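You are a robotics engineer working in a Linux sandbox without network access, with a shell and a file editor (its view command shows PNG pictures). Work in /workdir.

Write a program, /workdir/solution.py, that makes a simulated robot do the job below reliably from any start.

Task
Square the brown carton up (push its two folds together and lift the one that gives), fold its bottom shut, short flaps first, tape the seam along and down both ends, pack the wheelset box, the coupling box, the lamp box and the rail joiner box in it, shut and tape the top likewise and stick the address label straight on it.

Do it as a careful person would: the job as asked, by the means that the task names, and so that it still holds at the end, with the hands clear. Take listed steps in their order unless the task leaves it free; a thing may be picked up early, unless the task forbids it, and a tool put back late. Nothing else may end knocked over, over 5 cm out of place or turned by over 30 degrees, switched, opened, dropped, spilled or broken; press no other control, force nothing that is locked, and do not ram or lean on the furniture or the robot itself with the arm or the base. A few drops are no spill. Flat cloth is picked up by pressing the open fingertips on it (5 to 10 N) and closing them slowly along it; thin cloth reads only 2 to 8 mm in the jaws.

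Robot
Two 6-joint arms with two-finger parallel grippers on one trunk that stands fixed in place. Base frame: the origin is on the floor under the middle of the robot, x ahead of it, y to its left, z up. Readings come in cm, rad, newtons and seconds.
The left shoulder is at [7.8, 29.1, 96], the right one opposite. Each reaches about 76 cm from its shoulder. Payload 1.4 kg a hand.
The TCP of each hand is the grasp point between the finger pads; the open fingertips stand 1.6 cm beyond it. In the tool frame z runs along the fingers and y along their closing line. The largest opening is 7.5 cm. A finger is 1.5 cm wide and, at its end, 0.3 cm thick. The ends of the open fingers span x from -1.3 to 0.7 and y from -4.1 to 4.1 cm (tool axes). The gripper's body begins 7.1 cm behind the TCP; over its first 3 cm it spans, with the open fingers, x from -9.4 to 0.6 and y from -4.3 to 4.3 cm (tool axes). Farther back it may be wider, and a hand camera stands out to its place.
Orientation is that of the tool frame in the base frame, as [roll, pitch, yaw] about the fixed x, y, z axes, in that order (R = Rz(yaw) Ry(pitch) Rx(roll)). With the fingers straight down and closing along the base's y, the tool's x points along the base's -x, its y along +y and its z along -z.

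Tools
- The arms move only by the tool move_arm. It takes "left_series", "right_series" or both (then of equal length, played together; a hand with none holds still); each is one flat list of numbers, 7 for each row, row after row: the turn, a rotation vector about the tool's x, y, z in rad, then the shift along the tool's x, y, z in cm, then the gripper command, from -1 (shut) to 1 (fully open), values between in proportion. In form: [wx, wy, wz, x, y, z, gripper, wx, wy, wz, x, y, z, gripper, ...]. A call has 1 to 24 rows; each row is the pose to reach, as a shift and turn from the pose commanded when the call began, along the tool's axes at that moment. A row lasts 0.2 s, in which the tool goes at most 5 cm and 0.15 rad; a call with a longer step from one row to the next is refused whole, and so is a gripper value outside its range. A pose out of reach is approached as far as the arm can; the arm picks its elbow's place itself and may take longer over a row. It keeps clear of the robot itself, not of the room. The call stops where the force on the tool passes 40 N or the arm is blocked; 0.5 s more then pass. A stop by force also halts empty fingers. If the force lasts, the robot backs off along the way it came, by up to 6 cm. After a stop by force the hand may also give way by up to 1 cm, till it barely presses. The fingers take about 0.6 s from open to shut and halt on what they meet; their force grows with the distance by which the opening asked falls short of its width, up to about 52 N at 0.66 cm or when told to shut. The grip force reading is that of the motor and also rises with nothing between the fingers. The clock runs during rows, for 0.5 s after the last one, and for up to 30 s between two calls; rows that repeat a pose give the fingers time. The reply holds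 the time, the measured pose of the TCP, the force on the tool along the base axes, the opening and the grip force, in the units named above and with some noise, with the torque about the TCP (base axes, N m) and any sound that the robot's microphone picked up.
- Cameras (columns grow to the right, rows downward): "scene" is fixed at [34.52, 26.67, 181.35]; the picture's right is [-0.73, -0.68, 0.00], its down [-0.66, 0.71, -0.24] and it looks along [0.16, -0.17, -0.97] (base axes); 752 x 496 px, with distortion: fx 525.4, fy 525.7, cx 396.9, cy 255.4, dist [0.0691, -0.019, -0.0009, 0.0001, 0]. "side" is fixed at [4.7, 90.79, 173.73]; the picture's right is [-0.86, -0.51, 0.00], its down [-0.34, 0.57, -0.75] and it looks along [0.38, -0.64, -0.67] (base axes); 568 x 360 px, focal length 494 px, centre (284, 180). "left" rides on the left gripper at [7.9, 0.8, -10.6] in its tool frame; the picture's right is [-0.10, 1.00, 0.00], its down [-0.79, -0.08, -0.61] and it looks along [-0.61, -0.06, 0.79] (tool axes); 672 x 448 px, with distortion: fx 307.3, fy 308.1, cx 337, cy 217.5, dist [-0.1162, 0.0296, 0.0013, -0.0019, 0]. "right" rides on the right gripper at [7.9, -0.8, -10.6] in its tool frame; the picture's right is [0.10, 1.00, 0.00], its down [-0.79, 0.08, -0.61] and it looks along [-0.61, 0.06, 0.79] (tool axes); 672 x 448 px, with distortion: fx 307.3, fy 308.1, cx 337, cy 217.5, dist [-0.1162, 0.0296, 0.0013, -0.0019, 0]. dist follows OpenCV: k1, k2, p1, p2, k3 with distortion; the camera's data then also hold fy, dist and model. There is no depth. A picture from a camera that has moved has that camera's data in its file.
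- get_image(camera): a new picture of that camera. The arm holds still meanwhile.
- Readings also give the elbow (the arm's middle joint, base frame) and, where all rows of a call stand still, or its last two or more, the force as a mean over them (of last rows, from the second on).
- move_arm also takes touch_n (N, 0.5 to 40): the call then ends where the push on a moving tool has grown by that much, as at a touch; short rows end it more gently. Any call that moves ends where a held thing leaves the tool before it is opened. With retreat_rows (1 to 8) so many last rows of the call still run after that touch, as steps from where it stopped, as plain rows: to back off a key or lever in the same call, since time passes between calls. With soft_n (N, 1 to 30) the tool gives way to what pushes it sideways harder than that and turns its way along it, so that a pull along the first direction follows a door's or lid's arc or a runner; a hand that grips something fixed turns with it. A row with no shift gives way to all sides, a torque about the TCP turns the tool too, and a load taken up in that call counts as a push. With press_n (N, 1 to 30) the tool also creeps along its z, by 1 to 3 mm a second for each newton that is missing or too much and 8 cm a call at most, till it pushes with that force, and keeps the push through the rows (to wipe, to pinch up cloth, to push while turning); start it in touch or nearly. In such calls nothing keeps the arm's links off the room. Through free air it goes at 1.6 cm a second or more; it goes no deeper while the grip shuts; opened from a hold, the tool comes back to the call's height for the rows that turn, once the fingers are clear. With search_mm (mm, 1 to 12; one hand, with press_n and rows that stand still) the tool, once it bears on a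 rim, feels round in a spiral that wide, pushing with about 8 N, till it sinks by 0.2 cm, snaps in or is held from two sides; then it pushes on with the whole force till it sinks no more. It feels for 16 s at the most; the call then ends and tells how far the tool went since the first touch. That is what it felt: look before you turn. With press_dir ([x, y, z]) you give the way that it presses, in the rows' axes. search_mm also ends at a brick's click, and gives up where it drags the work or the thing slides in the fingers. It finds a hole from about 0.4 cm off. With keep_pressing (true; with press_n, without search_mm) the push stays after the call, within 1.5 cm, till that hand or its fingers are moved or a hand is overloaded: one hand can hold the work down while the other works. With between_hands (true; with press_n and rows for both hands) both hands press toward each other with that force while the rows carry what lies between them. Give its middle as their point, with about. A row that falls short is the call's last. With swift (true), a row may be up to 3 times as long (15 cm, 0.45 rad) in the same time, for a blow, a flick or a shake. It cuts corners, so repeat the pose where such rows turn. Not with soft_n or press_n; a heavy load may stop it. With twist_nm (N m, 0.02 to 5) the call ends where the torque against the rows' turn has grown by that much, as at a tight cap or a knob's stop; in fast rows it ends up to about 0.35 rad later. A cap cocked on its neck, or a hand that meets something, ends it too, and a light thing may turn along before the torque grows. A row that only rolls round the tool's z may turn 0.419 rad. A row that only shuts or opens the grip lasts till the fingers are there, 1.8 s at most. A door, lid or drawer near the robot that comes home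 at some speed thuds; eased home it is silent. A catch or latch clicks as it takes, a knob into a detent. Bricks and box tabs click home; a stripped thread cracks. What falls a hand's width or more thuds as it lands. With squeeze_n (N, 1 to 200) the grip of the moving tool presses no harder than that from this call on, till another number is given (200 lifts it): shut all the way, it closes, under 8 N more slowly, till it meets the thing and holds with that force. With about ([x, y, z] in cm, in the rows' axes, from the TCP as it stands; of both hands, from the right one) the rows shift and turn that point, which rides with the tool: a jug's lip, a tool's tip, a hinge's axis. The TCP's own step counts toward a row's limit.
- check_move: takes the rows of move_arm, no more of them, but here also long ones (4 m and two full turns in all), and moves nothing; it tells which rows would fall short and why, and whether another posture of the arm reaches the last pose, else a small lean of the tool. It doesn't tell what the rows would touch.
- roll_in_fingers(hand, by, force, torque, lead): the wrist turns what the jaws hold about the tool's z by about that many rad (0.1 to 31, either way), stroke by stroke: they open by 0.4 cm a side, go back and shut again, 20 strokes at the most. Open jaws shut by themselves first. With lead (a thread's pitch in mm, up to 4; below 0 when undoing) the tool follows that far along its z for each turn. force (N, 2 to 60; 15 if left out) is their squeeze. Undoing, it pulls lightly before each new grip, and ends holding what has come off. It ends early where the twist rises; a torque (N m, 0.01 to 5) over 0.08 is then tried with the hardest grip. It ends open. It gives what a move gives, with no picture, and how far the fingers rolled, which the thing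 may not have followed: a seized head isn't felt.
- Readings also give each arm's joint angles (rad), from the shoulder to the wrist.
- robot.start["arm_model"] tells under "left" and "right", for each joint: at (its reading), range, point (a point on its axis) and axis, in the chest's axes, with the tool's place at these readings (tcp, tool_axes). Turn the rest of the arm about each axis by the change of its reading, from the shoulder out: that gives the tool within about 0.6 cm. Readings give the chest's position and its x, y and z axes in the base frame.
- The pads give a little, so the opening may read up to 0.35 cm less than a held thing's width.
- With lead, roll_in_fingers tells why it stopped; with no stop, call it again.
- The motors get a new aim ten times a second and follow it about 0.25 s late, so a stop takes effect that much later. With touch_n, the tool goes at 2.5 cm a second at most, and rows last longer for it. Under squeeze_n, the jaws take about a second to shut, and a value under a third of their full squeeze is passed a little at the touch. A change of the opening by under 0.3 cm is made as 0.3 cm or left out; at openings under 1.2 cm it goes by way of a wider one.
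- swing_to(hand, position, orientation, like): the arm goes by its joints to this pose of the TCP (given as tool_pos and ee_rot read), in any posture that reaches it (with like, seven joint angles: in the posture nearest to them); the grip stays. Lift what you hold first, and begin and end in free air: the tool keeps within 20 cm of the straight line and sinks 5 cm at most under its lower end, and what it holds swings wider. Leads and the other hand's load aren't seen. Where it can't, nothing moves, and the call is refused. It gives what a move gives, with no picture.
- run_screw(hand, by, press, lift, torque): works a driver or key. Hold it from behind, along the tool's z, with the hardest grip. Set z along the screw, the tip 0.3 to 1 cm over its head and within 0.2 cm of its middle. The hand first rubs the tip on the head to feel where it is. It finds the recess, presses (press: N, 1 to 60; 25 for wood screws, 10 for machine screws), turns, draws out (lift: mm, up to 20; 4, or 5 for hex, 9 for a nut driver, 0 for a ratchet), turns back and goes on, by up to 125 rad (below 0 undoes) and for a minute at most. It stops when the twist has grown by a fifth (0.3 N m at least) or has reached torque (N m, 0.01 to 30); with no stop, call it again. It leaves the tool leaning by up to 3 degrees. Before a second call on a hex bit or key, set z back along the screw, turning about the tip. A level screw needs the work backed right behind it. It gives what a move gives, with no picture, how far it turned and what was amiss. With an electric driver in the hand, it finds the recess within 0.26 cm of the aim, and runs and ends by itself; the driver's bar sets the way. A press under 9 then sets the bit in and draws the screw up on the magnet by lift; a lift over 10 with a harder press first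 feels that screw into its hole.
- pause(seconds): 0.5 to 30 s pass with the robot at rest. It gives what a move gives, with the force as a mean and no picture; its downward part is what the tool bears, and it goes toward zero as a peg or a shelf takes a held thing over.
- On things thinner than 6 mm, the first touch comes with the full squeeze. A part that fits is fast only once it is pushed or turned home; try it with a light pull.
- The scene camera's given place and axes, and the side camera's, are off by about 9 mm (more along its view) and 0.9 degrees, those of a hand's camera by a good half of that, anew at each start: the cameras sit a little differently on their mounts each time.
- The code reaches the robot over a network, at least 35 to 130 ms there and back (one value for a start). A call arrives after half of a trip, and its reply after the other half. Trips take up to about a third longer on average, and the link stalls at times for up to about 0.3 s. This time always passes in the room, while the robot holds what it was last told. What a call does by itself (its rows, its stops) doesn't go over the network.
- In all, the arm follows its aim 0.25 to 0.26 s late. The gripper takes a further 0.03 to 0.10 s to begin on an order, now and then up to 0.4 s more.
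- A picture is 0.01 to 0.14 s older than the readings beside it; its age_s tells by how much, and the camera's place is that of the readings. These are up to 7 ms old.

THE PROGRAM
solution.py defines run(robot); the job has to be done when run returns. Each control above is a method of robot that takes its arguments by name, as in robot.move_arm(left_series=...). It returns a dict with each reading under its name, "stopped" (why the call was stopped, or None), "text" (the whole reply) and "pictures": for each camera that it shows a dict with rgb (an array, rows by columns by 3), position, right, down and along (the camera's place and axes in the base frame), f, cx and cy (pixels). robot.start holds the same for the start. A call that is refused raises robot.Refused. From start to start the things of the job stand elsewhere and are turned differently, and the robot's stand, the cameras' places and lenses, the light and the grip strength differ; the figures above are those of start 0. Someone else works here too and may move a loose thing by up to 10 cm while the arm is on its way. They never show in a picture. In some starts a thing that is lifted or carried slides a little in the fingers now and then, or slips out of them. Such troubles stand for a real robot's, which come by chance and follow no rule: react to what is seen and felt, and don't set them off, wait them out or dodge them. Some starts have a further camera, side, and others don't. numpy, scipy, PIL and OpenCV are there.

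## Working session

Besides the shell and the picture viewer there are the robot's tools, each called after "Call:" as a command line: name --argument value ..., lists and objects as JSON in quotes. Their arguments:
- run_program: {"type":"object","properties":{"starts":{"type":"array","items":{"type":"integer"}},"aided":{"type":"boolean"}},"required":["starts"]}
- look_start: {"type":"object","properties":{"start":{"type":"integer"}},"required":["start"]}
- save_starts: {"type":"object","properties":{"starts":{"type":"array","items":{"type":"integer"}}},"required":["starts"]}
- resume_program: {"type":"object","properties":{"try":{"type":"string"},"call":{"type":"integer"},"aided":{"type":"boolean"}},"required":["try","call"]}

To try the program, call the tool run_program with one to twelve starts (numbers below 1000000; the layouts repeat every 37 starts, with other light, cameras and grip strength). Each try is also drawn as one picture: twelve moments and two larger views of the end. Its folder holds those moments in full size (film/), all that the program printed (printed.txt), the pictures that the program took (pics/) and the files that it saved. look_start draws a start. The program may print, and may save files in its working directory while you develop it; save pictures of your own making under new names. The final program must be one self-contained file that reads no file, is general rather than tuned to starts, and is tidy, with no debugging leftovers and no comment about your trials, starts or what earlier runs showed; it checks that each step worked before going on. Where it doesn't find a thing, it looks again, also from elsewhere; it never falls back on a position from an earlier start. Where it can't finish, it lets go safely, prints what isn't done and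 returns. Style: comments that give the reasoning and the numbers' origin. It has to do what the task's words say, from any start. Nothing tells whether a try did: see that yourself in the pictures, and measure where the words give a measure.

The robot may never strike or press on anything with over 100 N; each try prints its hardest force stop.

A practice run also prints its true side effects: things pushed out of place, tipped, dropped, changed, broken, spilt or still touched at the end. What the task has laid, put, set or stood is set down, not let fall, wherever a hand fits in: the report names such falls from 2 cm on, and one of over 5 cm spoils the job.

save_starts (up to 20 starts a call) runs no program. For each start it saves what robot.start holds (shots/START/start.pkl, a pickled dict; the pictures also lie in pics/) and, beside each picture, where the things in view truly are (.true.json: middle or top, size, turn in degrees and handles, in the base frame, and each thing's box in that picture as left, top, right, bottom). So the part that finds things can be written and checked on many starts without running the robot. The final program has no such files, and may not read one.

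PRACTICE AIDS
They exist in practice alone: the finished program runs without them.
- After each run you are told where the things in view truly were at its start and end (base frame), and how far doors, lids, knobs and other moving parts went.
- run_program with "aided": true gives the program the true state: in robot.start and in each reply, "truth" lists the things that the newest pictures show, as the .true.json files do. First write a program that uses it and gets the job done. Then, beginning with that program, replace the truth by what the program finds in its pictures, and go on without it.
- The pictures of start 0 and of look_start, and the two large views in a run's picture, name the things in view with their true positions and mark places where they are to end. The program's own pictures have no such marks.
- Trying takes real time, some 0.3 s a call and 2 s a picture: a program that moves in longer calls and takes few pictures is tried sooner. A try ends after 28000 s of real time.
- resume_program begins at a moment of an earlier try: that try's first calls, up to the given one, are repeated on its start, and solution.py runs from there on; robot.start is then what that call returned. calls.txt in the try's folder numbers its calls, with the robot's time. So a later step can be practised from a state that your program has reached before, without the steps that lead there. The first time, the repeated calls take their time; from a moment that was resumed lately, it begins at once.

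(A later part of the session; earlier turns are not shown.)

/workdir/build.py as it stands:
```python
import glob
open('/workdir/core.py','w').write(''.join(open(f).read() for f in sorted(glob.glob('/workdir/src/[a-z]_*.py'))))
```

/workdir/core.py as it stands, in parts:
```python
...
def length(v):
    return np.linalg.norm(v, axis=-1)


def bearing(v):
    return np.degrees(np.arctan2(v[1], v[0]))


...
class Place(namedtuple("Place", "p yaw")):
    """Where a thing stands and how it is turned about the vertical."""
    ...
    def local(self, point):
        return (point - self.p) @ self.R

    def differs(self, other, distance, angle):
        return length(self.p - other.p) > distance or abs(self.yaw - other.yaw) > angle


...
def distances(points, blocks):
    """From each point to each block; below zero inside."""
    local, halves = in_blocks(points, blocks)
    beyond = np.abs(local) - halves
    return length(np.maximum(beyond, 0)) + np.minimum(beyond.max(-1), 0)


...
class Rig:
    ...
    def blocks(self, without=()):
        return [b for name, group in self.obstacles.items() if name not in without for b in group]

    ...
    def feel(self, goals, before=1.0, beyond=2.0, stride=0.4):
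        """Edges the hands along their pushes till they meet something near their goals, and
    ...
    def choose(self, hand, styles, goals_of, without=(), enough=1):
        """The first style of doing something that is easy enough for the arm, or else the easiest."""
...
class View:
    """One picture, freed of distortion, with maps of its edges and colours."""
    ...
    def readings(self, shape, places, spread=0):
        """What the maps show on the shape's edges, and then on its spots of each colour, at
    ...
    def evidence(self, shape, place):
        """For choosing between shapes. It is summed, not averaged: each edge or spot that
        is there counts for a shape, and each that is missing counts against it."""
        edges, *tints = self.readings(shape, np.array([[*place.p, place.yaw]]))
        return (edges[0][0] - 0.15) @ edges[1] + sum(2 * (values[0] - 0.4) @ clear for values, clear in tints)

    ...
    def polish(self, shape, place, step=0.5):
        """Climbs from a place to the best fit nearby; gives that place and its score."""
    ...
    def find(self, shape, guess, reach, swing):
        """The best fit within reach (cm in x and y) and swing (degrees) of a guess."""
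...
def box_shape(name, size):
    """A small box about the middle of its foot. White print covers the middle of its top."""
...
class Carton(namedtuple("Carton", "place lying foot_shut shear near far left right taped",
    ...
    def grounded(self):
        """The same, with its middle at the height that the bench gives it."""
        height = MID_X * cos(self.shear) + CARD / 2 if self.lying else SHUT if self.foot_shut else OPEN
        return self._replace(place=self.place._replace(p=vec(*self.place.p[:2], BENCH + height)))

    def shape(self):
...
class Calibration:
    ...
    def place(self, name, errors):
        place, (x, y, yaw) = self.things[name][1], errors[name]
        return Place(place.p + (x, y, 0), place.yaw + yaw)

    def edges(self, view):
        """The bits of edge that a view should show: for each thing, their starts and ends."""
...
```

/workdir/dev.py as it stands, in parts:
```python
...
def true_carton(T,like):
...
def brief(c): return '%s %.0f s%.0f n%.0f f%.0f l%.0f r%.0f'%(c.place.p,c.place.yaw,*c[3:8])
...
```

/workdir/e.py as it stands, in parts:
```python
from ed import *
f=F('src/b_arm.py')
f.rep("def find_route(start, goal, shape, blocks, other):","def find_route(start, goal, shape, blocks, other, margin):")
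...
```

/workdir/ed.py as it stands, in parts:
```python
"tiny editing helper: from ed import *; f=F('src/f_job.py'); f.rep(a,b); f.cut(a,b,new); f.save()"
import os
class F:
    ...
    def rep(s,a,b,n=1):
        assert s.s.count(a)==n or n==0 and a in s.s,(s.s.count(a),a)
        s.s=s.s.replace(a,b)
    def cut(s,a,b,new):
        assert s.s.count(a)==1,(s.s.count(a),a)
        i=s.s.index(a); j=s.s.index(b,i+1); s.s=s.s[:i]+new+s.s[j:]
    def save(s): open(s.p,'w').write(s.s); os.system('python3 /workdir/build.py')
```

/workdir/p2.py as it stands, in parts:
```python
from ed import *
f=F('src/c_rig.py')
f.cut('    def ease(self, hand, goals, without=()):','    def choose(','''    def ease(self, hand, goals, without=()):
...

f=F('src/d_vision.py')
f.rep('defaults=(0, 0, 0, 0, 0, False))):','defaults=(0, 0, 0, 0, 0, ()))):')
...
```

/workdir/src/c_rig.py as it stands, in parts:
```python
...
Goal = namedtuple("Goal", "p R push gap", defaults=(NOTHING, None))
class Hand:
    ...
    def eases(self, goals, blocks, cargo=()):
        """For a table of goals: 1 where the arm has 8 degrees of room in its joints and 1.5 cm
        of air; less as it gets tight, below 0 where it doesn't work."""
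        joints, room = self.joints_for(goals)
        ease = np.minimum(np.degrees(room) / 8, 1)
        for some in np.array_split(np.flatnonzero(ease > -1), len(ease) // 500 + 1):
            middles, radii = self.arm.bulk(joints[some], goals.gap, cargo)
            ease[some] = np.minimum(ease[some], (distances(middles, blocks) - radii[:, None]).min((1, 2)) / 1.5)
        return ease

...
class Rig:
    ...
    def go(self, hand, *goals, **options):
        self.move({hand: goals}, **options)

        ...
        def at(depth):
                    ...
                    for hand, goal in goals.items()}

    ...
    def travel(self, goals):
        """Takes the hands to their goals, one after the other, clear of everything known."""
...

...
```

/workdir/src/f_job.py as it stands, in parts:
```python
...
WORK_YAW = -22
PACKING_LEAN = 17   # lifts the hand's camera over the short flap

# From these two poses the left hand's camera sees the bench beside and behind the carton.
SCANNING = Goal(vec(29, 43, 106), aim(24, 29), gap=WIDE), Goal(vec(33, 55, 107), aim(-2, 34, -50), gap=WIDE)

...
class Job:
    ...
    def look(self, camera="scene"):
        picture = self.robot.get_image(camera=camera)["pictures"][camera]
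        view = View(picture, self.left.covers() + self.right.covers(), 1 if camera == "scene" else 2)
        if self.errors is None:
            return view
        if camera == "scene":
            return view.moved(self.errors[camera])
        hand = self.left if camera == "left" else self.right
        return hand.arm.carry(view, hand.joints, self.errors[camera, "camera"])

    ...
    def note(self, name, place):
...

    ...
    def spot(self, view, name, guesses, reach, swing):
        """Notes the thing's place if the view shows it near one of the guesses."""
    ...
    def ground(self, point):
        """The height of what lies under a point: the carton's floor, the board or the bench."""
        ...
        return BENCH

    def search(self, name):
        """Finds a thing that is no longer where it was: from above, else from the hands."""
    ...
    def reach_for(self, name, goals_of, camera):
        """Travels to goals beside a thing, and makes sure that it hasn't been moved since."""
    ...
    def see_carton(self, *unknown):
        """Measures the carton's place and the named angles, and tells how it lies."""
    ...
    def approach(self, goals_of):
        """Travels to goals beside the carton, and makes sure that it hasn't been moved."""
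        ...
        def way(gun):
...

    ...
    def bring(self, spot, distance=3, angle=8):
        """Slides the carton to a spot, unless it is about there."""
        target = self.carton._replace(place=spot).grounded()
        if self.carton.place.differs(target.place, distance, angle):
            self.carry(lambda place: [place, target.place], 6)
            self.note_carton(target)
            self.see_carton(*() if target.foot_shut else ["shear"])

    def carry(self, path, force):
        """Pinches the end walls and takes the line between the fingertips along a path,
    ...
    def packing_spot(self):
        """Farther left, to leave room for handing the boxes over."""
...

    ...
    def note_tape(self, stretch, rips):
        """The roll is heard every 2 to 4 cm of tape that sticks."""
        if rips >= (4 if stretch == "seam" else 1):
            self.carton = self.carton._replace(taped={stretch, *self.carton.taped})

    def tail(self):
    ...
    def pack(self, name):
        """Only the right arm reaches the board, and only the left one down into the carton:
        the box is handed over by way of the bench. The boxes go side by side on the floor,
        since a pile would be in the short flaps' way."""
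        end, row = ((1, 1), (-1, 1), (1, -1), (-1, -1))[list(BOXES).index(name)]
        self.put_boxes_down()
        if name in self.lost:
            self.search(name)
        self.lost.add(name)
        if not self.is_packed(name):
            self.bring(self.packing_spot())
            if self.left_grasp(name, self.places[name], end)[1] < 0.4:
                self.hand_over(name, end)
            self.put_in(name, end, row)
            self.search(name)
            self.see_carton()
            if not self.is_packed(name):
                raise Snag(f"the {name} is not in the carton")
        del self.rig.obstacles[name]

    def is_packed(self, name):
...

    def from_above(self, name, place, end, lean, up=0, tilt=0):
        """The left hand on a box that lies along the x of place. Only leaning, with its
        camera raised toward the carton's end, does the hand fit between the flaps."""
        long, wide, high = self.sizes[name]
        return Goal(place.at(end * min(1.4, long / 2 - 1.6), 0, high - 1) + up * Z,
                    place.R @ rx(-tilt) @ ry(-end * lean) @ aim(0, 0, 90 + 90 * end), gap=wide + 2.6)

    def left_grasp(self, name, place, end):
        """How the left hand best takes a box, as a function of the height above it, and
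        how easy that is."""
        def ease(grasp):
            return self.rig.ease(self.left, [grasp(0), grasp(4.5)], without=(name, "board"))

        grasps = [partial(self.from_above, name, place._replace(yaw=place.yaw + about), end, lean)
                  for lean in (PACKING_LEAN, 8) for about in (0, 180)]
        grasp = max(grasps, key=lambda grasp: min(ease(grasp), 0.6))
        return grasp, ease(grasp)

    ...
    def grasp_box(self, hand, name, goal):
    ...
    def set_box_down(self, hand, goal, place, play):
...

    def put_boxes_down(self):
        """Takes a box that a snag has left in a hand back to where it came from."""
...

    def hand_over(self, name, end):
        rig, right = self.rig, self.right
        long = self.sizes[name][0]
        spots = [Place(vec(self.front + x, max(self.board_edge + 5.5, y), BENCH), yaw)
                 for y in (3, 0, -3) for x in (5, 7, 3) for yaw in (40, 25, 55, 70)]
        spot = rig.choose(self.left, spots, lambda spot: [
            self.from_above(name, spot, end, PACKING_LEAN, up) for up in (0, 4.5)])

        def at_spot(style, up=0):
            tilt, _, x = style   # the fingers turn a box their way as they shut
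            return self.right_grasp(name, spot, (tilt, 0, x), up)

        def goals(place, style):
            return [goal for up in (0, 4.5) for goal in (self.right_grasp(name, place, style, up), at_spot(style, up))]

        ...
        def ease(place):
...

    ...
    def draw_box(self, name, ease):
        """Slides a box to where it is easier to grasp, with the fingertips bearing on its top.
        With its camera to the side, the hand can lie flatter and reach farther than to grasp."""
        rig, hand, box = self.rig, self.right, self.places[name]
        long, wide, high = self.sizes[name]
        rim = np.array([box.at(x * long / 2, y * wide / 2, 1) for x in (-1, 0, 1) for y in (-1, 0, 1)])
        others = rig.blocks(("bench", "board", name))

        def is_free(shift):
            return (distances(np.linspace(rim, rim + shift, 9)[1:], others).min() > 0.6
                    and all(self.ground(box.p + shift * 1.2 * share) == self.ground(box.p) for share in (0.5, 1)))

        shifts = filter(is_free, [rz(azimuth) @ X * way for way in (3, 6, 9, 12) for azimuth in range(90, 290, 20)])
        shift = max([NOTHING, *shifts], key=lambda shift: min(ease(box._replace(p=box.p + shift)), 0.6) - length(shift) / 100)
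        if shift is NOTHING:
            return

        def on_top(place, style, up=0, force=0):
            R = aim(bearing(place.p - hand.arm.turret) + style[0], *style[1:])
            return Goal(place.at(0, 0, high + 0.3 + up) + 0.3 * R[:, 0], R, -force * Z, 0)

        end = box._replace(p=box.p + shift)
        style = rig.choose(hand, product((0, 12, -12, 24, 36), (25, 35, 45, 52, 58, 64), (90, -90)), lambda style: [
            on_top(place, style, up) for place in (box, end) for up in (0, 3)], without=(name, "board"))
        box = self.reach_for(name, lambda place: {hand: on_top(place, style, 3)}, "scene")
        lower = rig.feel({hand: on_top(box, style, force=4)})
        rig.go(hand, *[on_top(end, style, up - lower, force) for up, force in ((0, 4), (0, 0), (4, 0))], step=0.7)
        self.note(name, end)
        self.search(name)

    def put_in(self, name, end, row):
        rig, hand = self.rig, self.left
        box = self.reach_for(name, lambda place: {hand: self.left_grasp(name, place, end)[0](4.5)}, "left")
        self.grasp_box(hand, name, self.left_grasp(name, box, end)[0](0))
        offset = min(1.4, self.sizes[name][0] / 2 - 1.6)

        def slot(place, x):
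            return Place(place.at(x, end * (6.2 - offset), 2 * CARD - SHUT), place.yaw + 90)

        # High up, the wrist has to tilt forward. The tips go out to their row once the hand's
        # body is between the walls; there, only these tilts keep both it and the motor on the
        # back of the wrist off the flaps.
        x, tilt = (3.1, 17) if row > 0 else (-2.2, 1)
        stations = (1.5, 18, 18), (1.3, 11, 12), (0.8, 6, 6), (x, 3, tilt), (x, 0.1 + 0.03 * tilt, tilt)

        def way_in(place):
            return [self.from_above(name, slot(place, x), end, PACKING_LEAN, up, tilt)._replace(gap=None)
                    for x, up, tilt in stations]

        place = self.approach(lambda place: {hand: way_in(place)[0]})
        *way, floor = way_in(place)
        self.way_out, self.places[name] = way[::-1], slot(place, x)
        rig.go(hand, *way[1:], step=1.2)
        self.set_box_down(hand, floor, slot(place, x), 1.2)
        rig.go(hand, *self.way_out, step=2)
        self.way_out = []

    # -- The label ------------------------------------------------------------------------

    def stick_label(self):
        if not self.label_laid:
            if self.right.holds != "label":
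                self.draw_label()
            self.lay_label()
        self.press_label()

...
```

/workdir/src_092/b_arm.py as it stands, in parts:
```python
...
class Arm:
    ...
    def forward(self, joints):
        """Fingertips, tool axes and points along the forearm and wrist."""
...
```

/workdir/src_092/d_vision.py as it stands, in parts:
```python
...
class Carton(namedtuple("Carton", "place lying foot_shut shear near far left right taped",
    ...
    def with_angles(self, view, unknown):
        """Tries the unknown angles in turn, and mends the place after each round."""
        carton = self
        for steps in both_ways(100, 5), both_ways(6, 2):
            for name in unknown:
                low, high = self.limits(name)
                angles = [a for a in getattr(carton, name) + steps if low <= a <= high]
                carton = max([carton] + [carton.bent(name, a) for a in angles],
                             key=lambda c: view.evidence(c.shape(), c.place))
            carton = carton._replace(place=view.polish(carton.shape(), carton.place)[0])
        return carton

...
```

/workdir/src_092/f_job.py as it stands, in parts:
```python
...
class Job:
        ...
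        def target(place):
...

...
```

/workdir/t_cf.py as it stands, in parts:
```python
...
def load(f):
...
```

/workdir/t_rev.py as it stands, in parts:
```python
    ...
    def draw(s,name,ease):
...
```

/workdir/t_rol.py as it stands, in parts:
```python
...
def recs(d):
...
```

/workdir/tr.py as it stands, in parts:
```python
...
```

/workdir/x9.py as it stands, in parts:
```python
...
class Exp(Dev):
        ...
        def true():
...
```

View /workdir/v/m.png

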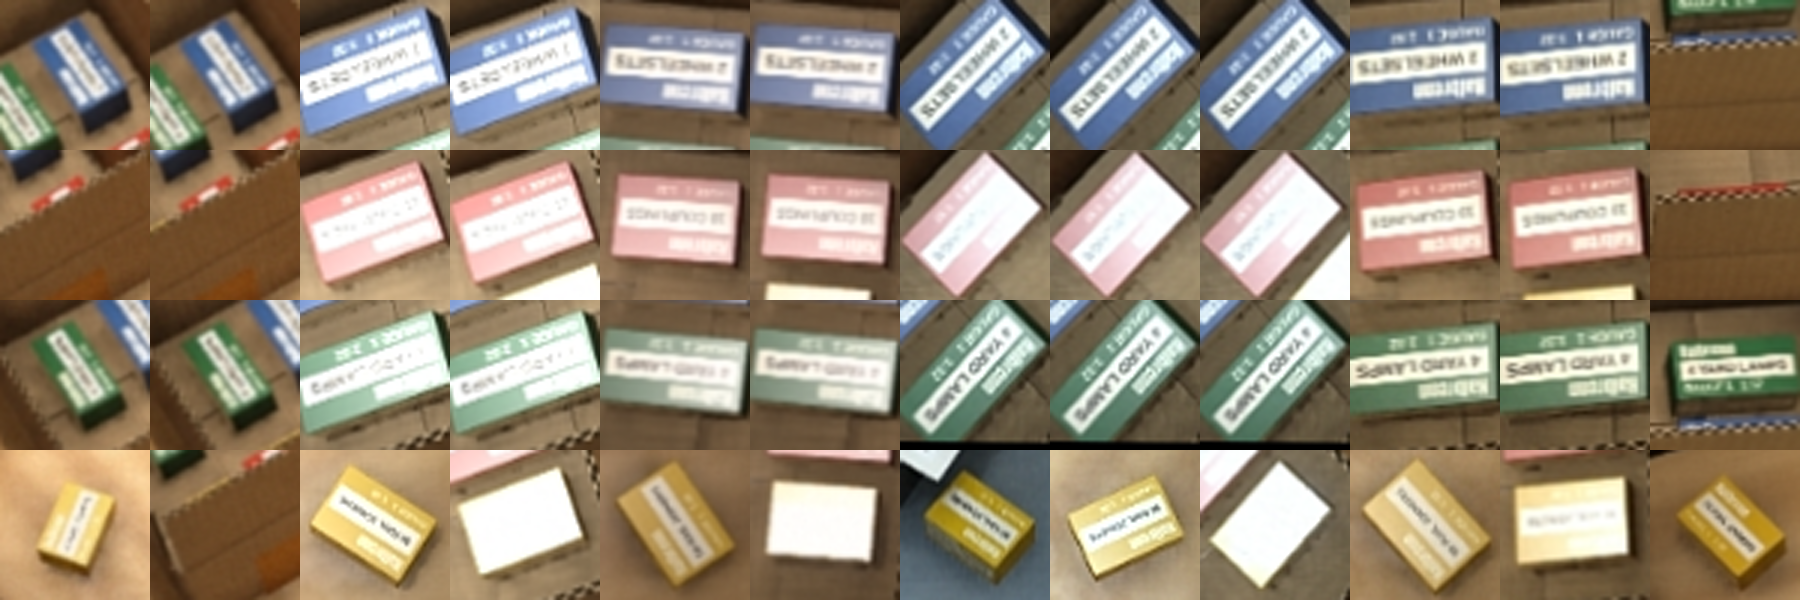

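```bash
cd /workdir; cat > t_sh.py <<'E'
import sys,glob; from t_cf import *
ims=[]
for n in (92,132,149):
    d,v=load('runs/094_start3/look_%03d.pkl'%n); c=d['carton']; t=true_carton(d['truth'],c)[0]
    f,s=c.fit(v,('shear',)); t=c._replace(place=t.place,shear=t.shear).grounded(); t=t._replace(place=v.polish(t.shape(),t.place)[0])
    print(brief(f),'%.2f %.1f'%(s,v.evidence(f.shape(),f.place)),'| true',brief(t),'%.2f %.1f'%(v.polish(t.shape(),t.place)[1],v.evidence(t.shape(),t.place)), v.eye)
    ims.append(np.array(draw(v,[(f.shape(),f.place),(t.shape(),t.place)],None).resize((600,600))))
Image.fromarray(np.hstack(ims)).save('v/m.png')
E
python3 t_sh.py
```

```text
[50.5 24.2 87.6] -7 s2 n0 f0 l0 r0 0.39 86.1 | true [51.  27.1 87.1] -8 s-21 n0 f0 l0 r0 0.47 87.1 [ 27.4   8.  182.8]
[51.8 26.6 87.6] -15 s2 n0 f0 l0 r0 0.41 91.0 | true [52.4 29.3 87.3] -15 s-17 n0 f0 l0 r0 0.46 83.6 [ 27.4   8.  182.8]
[51.  24.2 87.6] -15 s2 n0 f0 l0 r0 0.39 85.3 | true [52.  27.5 87.1] -14 s-21 n0 f0 l0 r0 0.45 85.4 [ 27.4   8.  182.8]
```

View /workdir/v/m.png

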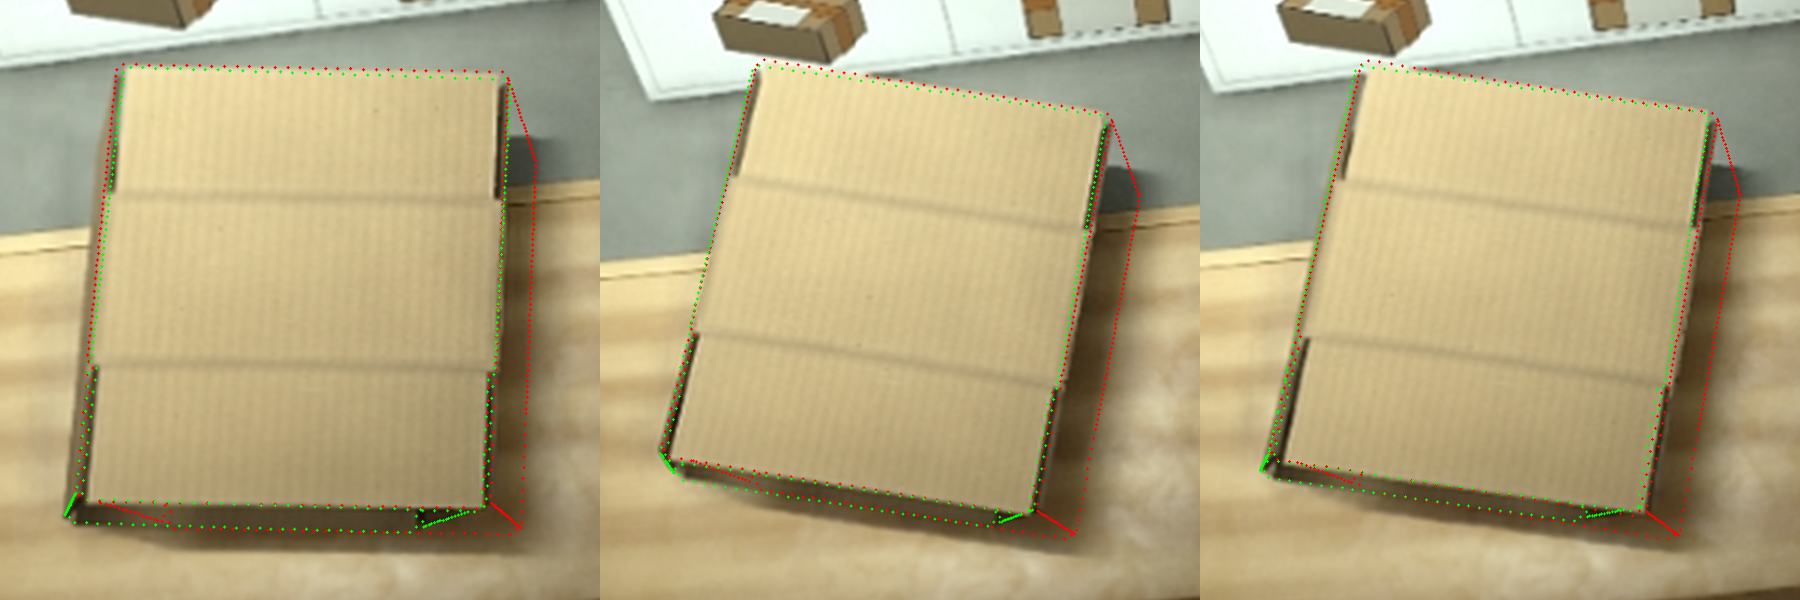

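```bash
cd /workdir; cat > t_sh2.py <<'E'
import sys,glob; from t_cf import *
def ev(base):
    def evidence(self, shape, place):
        edges, *tints = self.readings(shape, np.array([[*place.p, place.yaw]]))
        return (edges[0][0] - base) @ edges[1] + sum(2 * (values[0] - 0.4) @ clear for values, clear in tints)
    return evidence
E=[]
for f in sorted(glob.glob('runs/0[789]*/look_*.pkl')):
    try: d=pickle.load(open(f,'rb'))
    except Exception: continue
    c=d.get('carton')
    if d.get('by')!='see_carton' or not c or not c.lying or c.foot_shut or not d.get('stage','').startswith(('square','stand')): continue
    t=true_carton(d['truth'],c)
    if not t or t[1]>5: continue
    t=t[0]; d,v=load(f); c=c._replace(taped=()); row=[]
    for base in (.15,.25,.32,.4):
        View.evidence=ev(base); g,s=c.fit(v,('shear',)); row.append(g.shear-t.shear)
    E.append(row); 
    if np.abs(row).max()>3 or abs(t.shear)>4: print(f[5:],'true %.0f'%t.shear,np.round(row),flush=True)
print(len(E),np.abs(E).mean(0),np.abs(E).max(0))
E
time python3 t_sh2.py
```

```text
082_start21/look_092.pkl true -13 [15. 15. 15. 15.]
082_start21/look_103.pkl true -12 [12. 12. 12. 12.]
082_start21/look_104.pkl true -12 [12. 12. 12. 12.]
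082_start21/look_105.pkl true -12 [-1. -1. -1. -1.]
082_start21/look_106.pkl true -12 [-1. -1. -1. -1.]
083_start19/look_076.pkl true 0 [ 3. -3.  2. -0.]
084_start13/look_075.pkl true 1 [ 6. -2.  0.  0.]
094_start3/look_092.pkl true -21 [23.  2.  2.  2.]
094_start3/look_104.pkl true -18 [20. 20. 20. -2.]
094_start3/look_119.pkl true -23 [25. 25. 25.  8.]
094_start3/look_132.pkl true -17 [19. 19. -1. -1.]
094_start3/look_149.pkl true -21 [23. -2. -2. -2.]
094_start3/look_164.pkl true -21 [-2. -2. -2. -2.]
84 [2.5 2.  1.7 1.2] [24.9 24.9 24.9 15.2]
real	7m38.696s
user	7m35.451s
sys	0m2.762s
```

```bash
cd /workdir; python3 tr.py 76 92 094_start3 | cut -c1-200;  python3 - <<'E'
from t_rol import *
for d in ('runs/094_start3','runs/082_start21'):
  for r in recs(d):
    if 77<r['n']<92:
        c=r['carton']; t=c and true_carton(r['T'],c)
        print(r['n'],r['by'],*[f"{a}:{h['p']} F{h['F']}" for a,h in r['hands'].items() if h['goal'] is not None], t and brief(t[0]))
E
grep -l "carry" runs/09*/trace.pkl | head -0; for d in runs/094_* runs/09[0-2]*; do echo $d $(awk '/^\[3\]/,/^\[4\]/' $d/log.txt | grep -c true); done
```

```text
76 raise_wall:1935 R(49.6,2.1,81.1) e(0.1,0.0,0.1) r(0,-0,0) F(-3,-3,0) | (50.3,18.4,80.7) y-5 s-88 nnan f0 l0 r0
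77 raise_wall:1937 L(52.1,37.0,80.1) e(0.0,-0.2,0.0) r(-1,-0,0) F(2,2,9) R(50.0,3.5,84.4) e(0.4,1.4,0.8) r(3,-1,1) F(1,0,-1) | (50.3,18.4,80.7) y-5 s-88 nnan f0 l0 r0
78 let_go:1926 L(52.2,36.9,83.8) e(-0.0,-0.0,-0.2) r(-0,-0,-0) F(0,0,0) R(49.2,-1.4,83.9) e(-0.0,-0.0,-0.1) r(0,0,-0) F(2,0,0) | (50.3,18.3,80.6) y-5 s-88 n0 fnan l0 r0
79 try_travel:557 L(29.0,55.2,99.8) e(-0.0,0.2,-0.2) r(-0,-0,-0) F(1,0,1) | (50.4,18.5,80.6) y-5 s-88 nnan f0 lnan r0
80 try_travel:557 R(29.2,-55.0,100.1) e(0.2,-0.0,0.1) r(0,-0,0) F(1,-0,0) | (50.3,18.2,79.7) y-5 s-88 n0 fnan l0 rnan
82 try_travel:557 L(52.4,37.5,82.1) e(0.1,0.1,-0.1) r(-0,-0,0) F(-2,0,0) | (50.3,18.3,80.7) y-5 s-88 n0 f0 l0 rnan
83 try_travel:557 R(49.5,-1.0,82.4) e(0.1,0.0,0.2) r(0,-0,-0) F(-1,-2,0) | (50.3,18.3,80.6) y-5 s-88 n0 fnan l0 r0
85 raise_wall:1932 L(52.1,37.6,80.1) e(-0.1,0.2,-0.1) r(1,0,-0) F(2,2,7) R(49.1,-1.2,80.0) e(-0.3,-0.2,-0.2) r(-1,1,0) F(-1,-0,4) | (50.3,18.3,80.6) y-5 s-88 n0 fnan l0 r0
86 raise_wall:1933 L(52.1,37.8,80.0) e(-0.1,0.2,-0.1) r(0,0,0) F(-1,0,8) | (50.3,18.3,80.6) y-5 s-88 n0 fnan l0 r0
87 raise_wall:1934 R(49.0,-1.2,80.5) e(-0.0,0.1,-0.0) r(0,0,0) F(2,2,0) | (50.3,18.3,80.6) y-5 s-88 n0 fnan l0 r0
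88 raise_wall:1935 R(49.3,2.0,80.4) e(-0.0,-0.3,-0.1) r(-1,0,-0) F(-1,-1,-0) | (50.4,19.6,80.6) y-5 s-88 n0 f0 l0 r0
89 raise_wall:1937 L(52.1,37.6,80.1) e(0.0,-0.2,0.0) r(-1,0,0) F(2,4,9) R(49.3,2.3,83.0) e(0.1,0.3,0.0) r(0,-1,0) F(-1,-4,-1) | (50.5,19.7,81.7) y-5 s-88 n0 f0 l0 r0
90 raise_wall:1939 L(52.1,37.6,80.0) e(0.0,-0.2,-0.0) r(-1,-0,-0) F(1,16,13) R(50.0,3.9,84.5) e(0.7,1.9,1.6) r(4,-2,2) F(-2,-19,3) | (50.9,20.5,82.4) y-4 s-74 n0 f0 l0 r0
91 raise_wall:1941 L(52.1,37.8,80.1) e(0.0,0.1,0.0) r(0,-0,-0) F(1,10,11) R(49.9,3.6,84.1) e(0.6,1.6,1.2) r(4,-2,2) F(-3,-13,2) | (50.9,20.5,82.3) y-4 s-74 n0 f0 l0 r0
92 raise_wall:1944 R(49.1,5.2,88.0) e(-0.4,0.6,-0.3) r(1,1,1) F(-2,-9,3) | (50.5,21.3,84.2) y-6 s-58 n0 f0 l0 r-0
78 try_travel:557 l:[47.6 48.1 87.7] F[-1.3  0.3  0.2] [47.1 33.6 87.6] 1 s0 n0 f0 l-0 rnan
79 try_travel:557 r:[47.9 19.5 87.5] F[-3.1 -2.9  0.2] [47.1 33.6 87.6] 1 s0 nnan f0 l-0 r0
81 feel:532 l:[47.6 45.9 87.5] F[ 1.1  2.5 -0.8] r:[47.9 21.7 87.7] F[-4.1 -3.6  0.6] [47.1 33.6 87.6] 1 s0 nnan f0 l-0 r0
82 feel:536 l:[47.6 45.6 87.5] F[-0.2 -0.5  0.1] r:[47.9 22.  87.8] F[-2.  -1.4 -0.1] [47.1 33.6 87.6] 1 s0 nnan f0 l-0 r0
83 feel:536 l:[47.6 45.3 87.5] F[ 0.9  1.9 -0.3] r:[47.9 22.3 87.7] F[-1.9 -1.4 -0.2] [47.1 33.6 87.6] 1 s0 nnan f0 l-0 r0
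84 feel:536 l:[47.6 45.1 87.6] F[ 1.5  1.8 -0.9] r:[48.  22.5 87.8] F[-2.4 -2.4  0.1] [47.1 33.6 87.6] 1 s0 nnan f0 l-0 r0
85 feel:536 l:[47.6 44.8 87.5] F[ 1.6  3.5 -1.8] r:[47.9 22.8 87.7] F[-2.1 -2.5  0.2] [47.2 33.5 87.6] 1 s-1 nnan f0 l-0 r0
86 feel:536 l:[47.8 44.8 87.4] F[0.2 3.8 0.9] r:[48.  23.  87.7] F[-3.7 -5.6  1. ] [47.3 33.6 87.6] 1 s-1 nnan f0 l-0 r0
87 feel:539 l:[47.7 44.6 87.5] F[1.2 9.  0.1] r:[47.9 23.1 87.9] F[ 3.  -5.2  1.6] [47.3 33.5 87.6] 1 s-1 nnan f0 l-0 r0
88 carry:2040 l:[52.6 36.9 88.1] F[ 1.9  2.6 -0.5] r:[50.8 17.  88.1] F[ 2.6  0.5 -1.1] [50.4 26.  90. ] -7 s-30 nnan fnan l-0 r0
89 carry:2044 l:[53.5 41.3 87.6] F[0.8 0.2 0.3] r:[50.7 12.8 87.5] F[ 3.2  0.8 -0.8] [50.9 26.9 87.2] -7 s-21 nnan f0 l-0 r0
90 try_travel:557 l:[ 29.1  55.  100.1] F[1.  1.  1.6] [50.9 26.9 87.1] -7 s-21 n0 f0 lnan r0
91 try_travel:557 r:[ 29.1 -55.   99.9] F[ 1.2 -1.   1.7] [50.9 26.9 87.2] -7 s-21 n0 f0 l-0 r0
78 travel:536 l:[50.9 45.5 87.6] F[-1.6 -2.9  0.1] [48.4 31.3 87.6] -7 s0 n0 f0 l0 rnan
79 travel:536 r:[47.5 17.3 87.6] F[ 0.4  0.1 -0.6] [48.4 31.3 87.6] -7 s0 nnan f0 l0 r0
81 feel:517 l:[50.6 43.4 87.5] F[ 0.2  0.7 -0.4] r:[47.7 19.3 87.7] F[-2.1 -1.7  1.2] [48.4 31.3 87.6] -7 s0 nnan f0 l0 r0
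82 feel:521 l:[50.7 43.  87.4] F[1.9 3.1 0. ] r:[47.8 19.5 87.7] F[-1.3 -1.1  0.5] [48.4 31.3 87.6] -7 s0 nnan f0 l0 r0
83 feel:521 l:[50.6 42.8 87.5] F[ 2.   3.  -1.6] r:[47.8 19.8 87.7] F[-0.9 -0.7 -0.6] [48.4 31.3 87.6] -7 s0 nnan f0 l0 r0
84 feel:521 l:[50.6 42.4 87.5] F[ 1.4  2.3 -0.9] r:[47.9 20.2 87.7] F[-0.7 -0.5  1.1] [48.4 31.2 87.6] -7 s-0 nnan f0 l0 r0
85 feel:521 l:[50.7 42.3 87.5] F[ 1.2  0.6 -0.3] r:[47.9 20.4 87.6] F[-2.3 -3.7  0.3] [48.4 31.2 87.6] -7 s-1 nnan f0 l0 r0
86 feel:521 l:[50.8 42.4 87.4] F[ 2.3  6.3 -0.6] r:[48.  20.6 87.6] F[-2.5 -4.7  1.2] [48.5 31.3 87.6] -7 s-1 nnan f0 l0 r0
87 feel:524 l:[50.6 42.2 87.5] F[0.2 6.2 0.8] r:[47.9 20.6 87.8] F[-1.5 -8.4 -0.6] [48.5 31.2 87.6] -7 s-1 nnan f0 l0 r0
88 carry:1682 l:[53.1 37.9 87.5] F[ 1.1  6.6 -0.3] r:[51.  16.3 87.5] F[-3.  -7.7  0.6] [51.  26.9 87.5] -4 s-13 nnan fnan l0 r0
89 carry:1686 l:[53.5 41.4 87.6] F[-0.2  0.1  0. ] r:[50.7 12.7 87.4] F[ 0.3  1.1 -0.7] [50.9 26.9 87.4] -4 s-13 nnan fnan l0 r0
90 travel:536 l:[ 29.   54.9 100. ] F[1.3 0.9 1. ] [50.8 26.8 87.4] -4 s-13 n0 f0 lnan r0
91 travel:536 r:[ 29.1 -55.1 100. ] F[ 1.3 -0.2 -0.9] [50.9 26.9 87.5] -4 s-13 n0 f0 l0 r0
runs/094_start0 1
runs/094_start11 1
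runs/094_start2 1
runs/094_start23 1
runs/094_start26 1
runs/094_start27 1
runs/094_start3 8
runs/094_start32 1
runs/094_start33 1
runs/094_start36 1
runs/094_start4 1
runs/094_start9 1
runs/090_start17 0
runs/091_start18 0
runs/092_start17 0
```

```bash
cd /workdir; cat > e2.py <<'E'
from ed import *
f=F('src/b_arm.py'); f.save()
f=F('src/c_rig.py')
f.rep("len(ease) // 500 + 1","len(ease) // 150 + 1")
f.save()
f=F('src/d_vision.py')
f.rep('''    def evidence(self, shape, place):
        """For choosing between shapes. It is summed, not averaged: each edge or spot that
        is there counts for a shape, and each that is missing counts against it."""
        edges, *tints = self.readings(shape, np.array([[*place.p, place.yaw]]))
        return (edges[0][0] - 0.15) @ edges[1] + sum(''','''    def evidence(self, shape, place, faint=0.15):
        """For choosing between shapes. It is summed, not averaged: each edge or spot that
        is there counts for a shape, and each that is missing or faint counts against it."""
        edges, *tints = self.readings(shape, np.array([[*place.p, place.yaw]]))
        return (edges[0][0] - faint) @ edges[1] + sum(''')
f.rep('''        carton = self
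        for steps in''','''        # The rim of a lying carton's shadow would pass for the foot of a wall.
        carton, faint = self, 0.38 if self.lying else 0.15
        for steps in''')
f.rep('''                             key=lambda c: view.evidence(c.shape(), c.place))
            carton = carton._replace(place=view.polish''','''                             key=lambda c: view.evidence(c.shape(), c.place, faint))
            carton = carton._replace(place=view.polish''')
f.save()
f=F('src/f_job.py')
f.rep('''        if self.carton.place.differs(target.place, distance, angle):
            self.carry(lambda place: [place, target.place], 6)
''','''        # The lying tube would buckle in a firm pinch halfway up its walls.
        lower, force = (4, 3) if target.lying else (0, 6)
        if self.carton.place.differs(target.place, distance, angle):
            self.carry(lambda start: [Place(p - lower * Z, yaw) for p, yaw in (start, target.place)], force)
''')
# boxes
f.rep('''        end, row = ((1, 1), (-1, 1), (1, -1), (-1, -1))[list(BOXES).index(name)]
        self.put_boxes_down()
        if name in self.lost:
            self.search(name)
        self.lost.add(name)
        if not self.is_packed(name):
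            self.bring(self.packing_spot())
            if self.left_grasp(name, self.places[name], end)[1] < 0.4:
                self.hand_over(name, end)
            self.put_in(name, end, row)
            self.search(name)
            self.see_carton()
''','''        self.put_boxes_down()
        if name in self.lost:
            self.find_box(name)
        self.lost.add(name)
        if not self.is_packed(name):
            self.bring(self.packing_spot())
            if self.left_grasp(name, self.places[name])[1] < 0.4:
                self.hand_over(name)
            self.put_in(name)
            self.find_box(name)
            self.see_carton()
''')
f.rep('''    def from_above(self, name, place, end, lean, up=0, tilt=0):''','''    def find_box(self, name):
        """The carton's walls can hide a box from the scene camera, but not from a hand above them."""
        if self.is_packed(name):
            self.rig.travel({self.left: self.way_in(name, self.carton.place)[0]})
            if self.spot(self.look("left"), name, [self.places[name]], 6, 90):
                return
        self.search(name)

    def from_above(self, name, place, lean, up=0, tilt=0):''')
f.rep('''        long, wide, high = self.sizes[name]
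        return Goal(place.at(end * min(1.4, long / 2 - 1.6), 0, high - 1) + up * Z,''','''        (long, wide, high), (end, _) = self.sizes[name], SLOTS[name]
        return Goal(place.at(end * min(1.4, long / 2 - 1.6), 0, high - 1) + up * Z,''')
f.rep("def left_grasp(self, name, place, end):","def left_grasp(self, name, place):")
f.rep("place._replace(yaw=place.yaw + about), end, lean)","place._replace(yaw=place.yaw + about), lean)")
f.rep("def hand_over(self, name, end):","def hand_over(self, name):")
f.rep("self.from_above(name, spot, end, PACKING_LEAN, up)","self.from_above(name, spot, PACKING_LEAN, up)")
f.cut('''    def put_in(self, name, end, row):''','''    # -- The label''','''    def slot(self, name, carton, x):
        end = SLOTS[name][0] * (6.2 - min(1.4, self.sizes[name][0] / 2 - 1.6))
        return Place(carton.at(x, end, 2 * CARD - SHUT), carton.yaw + 90)

    def way_in(self, name, carton):
        """High up, the wrist has to tilt forward. The tips go out to their row once the hand's
        body is between the walls; there, only these tilts keep both it and the motor on the
        back of the wrist off the flaps."""
        row = SLOTS[name][1]
        tilt = 17 if row > 0 else 1
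        stations = (1.5, 18, 18), (1.3, 11, 12), (0.8, 6, 6), (row, 3, tilt), (row, 0.1 + 0.03 * tilt, tilt)
        return [self.from_above(name, self.slot(name, carton, x), PACKING_LEAN, up, tilt)._replace(gap=None)
                for x, up, tilt in stations]

    def put_in(self, name):
        rig, hand = self.rig, self.left
        box = self.reach_for(name, lambda place: {hand: self.left_grasp(name, place)[0](4.5)}, "left")
        self.grasp_box(hand, name, self.left_grasp(name, box)[0](0))
        carton = self.approach(lambda place: {hand: self.way_in(name, place)[0]})
        *way, floor = self.way_in(name, carton)
        self.way_out, self.places[name] = way[::-1], self.slot(name, carton, SLOTS[name][1])
        rig.go(hand, *way[1:], step=1.2)
        self.set_box_down(hand, floor, self.places[name], 1.2)
        rig.go(hand, *self.way_out, step=2)
        self.way_out = []

''')
f.rep('''PACKING_LEAN = 17   # lifts the hand's camera over the short flap
''','''PACKING_LEAN = 17   # lifts the hand's camera over the short flap
# Where each box goes in the carton: the left or right end, and the x of the far or near row.
SLOTS = dict(zip(BOXES, ((1, 3.1), (-1, 3.1), (1, -2.2), (-1, -2.2))))
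''')
f.save()
E
cat ed.py; python3 e2.py; grep -n "def slot" -B3 -A3 src/f_job.py | head -20; grep -n "# -- The label" -A3 src/f_job.py
```

```text
"tiny editing helper: from ed import *; f=F('src/f_job.py'); f.rep(a,b); f.cut(a,b,new); f.save()"
import os
class F:
    def __init__(s,p='src/f_job.py'): s.p='/workdir/'+p; s.s=open(s.p).read()
    def rep(s,a,b,n=1):
        assert s.s.count(a)==n or n==0 and a in s.s,(s.s.count(a),a)
        s.s=s.s.replace(a,b)
    def cut(s,a,b,new):
        assert s.s.count(a)==1,(s.s.count(a),a)
        i=s.s.index(a); j=s.s.index(b,i+1); s.s=s.s[:i]+new+s.s[j:]
    def save(s): open(s.p,'w').write(s.s); os.system('python3 /workdir/build.py')
1243-        self.note(name, end)
1244-        self.search(name)
1245-
1246:    def slot(self, name, carton, x):
1247-        end = SLOTS[name][0] * (6.2 - min(1.4, self.sizes[name][0] / 2 - 1.6))
1248-        return Place(carton.at(x, end, 2 * CARD - SHUT), carton.yaw + 90)
1249-
1272:    # -- The label ------------------------------------------------------------------------
1273-
1274-    def stick_label(self):
1275-        if not self.label_laid:
```

```bash
cd /workdir; cat t_find.py | head -40; ls shots/0 shots/0/pics
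```

```text
"any-attitude fit on the last scene picture of the drops"
from t_rect import *
import time
ims=[]
for d in sorted(glob.glob('runs/084_start*')):
    fs=sorted(glob.glob(d+'/look_*.pkl')); D,v=load(fs[-1]); v.covers+=[D['carton'].block()]
    T=D['truth'].get('red tape gun'); t0=time.time(); g,e=find_gun([v])
    s='%s ev %.0f %.0fs'%(d[-7:],e,time.time()-t0)
    if T and g:
        t=Pose(*true_gun(T)); s+=' true ev %.0f handle err %s hub err %s angle %.0f'%(gun_evidence([v],t),g.at(HANDLE)-t.at(HANDLE),g.at(HUB)-t.at(HUB),np.degrees(length(rotvec(g.R.T@t.R))))
    elif g: s+=' at %s'%g.at(HANDLE)
    print(s,flush=True)
shots/0:
pics
start.pkl

shots/0/pics:
000_left.json
000_left.png
000_left.true.json
000_right.json
000_right.png
000_right.true.json
000_scene.json
000_scene.png
000_scene.true.json
000_side.json
000_side.png
000_side.true.json
```

```bash
cd /workdir; cat > e2.py <<'E'
from ed import *
f=F('src/f_job.py')
f.cut('''        """Slides a box to where it is easier to grasp, with''','''    def slot(self''','''        """Slides a box to where it is easier to grasp, with the fingertips bearing on its top.
        With its camera to the side, the hand reaches farther than it does to grasp. Tilted by
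        over 45 degrees, it would bear with a finger's slippery back instead of its pad."""
        rig, hand, box = self.rig, self.right, self.places[name]
        long, wide, high = self.sizes[name]
        rim = np.array([box.at(x * long / 2, y * wide / 2, 1) for x in (-1, 0, 1) for y in (-1, 0, 1)])
        others = rig.blocks(("bench", "board", name))

        def is_free(shift):
            return (distances(np.linspace(rim, rim + shift, 9)[1:], others).min() > 0.6
                    and all(self.ground(box.p + shift * 1.2 * share) == self.ground(box.p) for share in (0.5, 1)))

        def merit(shift):
            return min(ease(box._replace(p=box.p + shift)), 0.6) - length(shift) / 100

        def on_top(place, style, up=0, push=NOTHING):
            inset, skew, tilt, roll = style
            near = np.clip(place.local(hand.arm.turret)[0], inset - long / 2, long / 2 - inset)
            R = aim(bearing(place.p - hand.arm.turret) + skew, tilt, roll)
            return Goal(place.at(near, 0, high + 0.3 + up) + 0.3 * R[:, 0], R, push, 0)

        def goals(end, style):
            return [on_top(place, style, up) for place in (box, end) for up in (0, 2)]

        shifts = filter(is_free, [rz(azimuth) @ X * way for way in (3, 6, 9, 12) for azimuth in range(90, 290, 20)])
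        for shift in sorted([NOTHING, *shifts], key=merit, reverse=True):
            if shift is NOTHING:
                return
            end = box._replace(p=box.p + shift)
            style = rig.choose(hand, product((long / 2, 1.1), (0, 12, -12, 24, 36), (25, 35, 44), (90, -90)),
                               partial(goals, end), without=(name, "board"), enough=0.6)
            if rig.ease(hand, goals(end, style), without=(name, "board")) > 0:
                break
        box = self.reach_for(name, lambda place: {hand: on_top(place, style, 2)}, "scene")
        lower = rig.feel({hand: on_top(box, style, push=-4 * Z)})
        pull = 2.5 * shift / length(shift) - 4 * Z
        rig.go(hand, on_top(box, style, -lower, pull), on_top(end, style, -lower, pull),
               on_top(end, style, -lower), on_top(end, style, 2), step=0.7)
        self.note(name, end)
        self.search(name)

''')
f.save()
E
python3 e2.py; cat > t_bs2.py <<'E'
import json,pickle; from dev import *
S={n:[] for n in BOXES}
for k in range(37):
    try: st=pickle.load(open(f'shots/{k}/start.pkl','rb'))
    except Exception: continue
    v=View(st['pictures']['scene']); T=json.load(open(f'shots/{k}/pics/000_scene.true.json')); T=T['things'] if isinstance(T,dict) else T
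    for t in T:
        n=t['name']
        if n in BOXES:
            size=BOXES[n][1]; S[n].append((round(v.find(box_shape(n,size),Place(vec(*t['centre'][:2],81.4),t['yaw']),5,5)[1],2),k))
for n in S: print(n,len(S[n]),[(float(a),b) for a,b in sorted(S[n])[:5]])
E
python3 t_bs2.py
```

```text
wheelset box 37 [(0.49, 15), (0.56, 14), (0.57, 34), (0.57, 35), (0.57, 36)]
coupling box 37 [(0.51, 26), (0.74, 14), (0.79, 15), (0.83, 1), (0.83, 19)]
lamp box 37 [(0.52, 35), (0.54, 22), (0.57, 30), (0.6, 13), (0.61, 1)]
rail joiner box 37 [(0.82, 10), (0.83, 24), (0.83, 35), (0.84, 1), (0.84, 17)]
```

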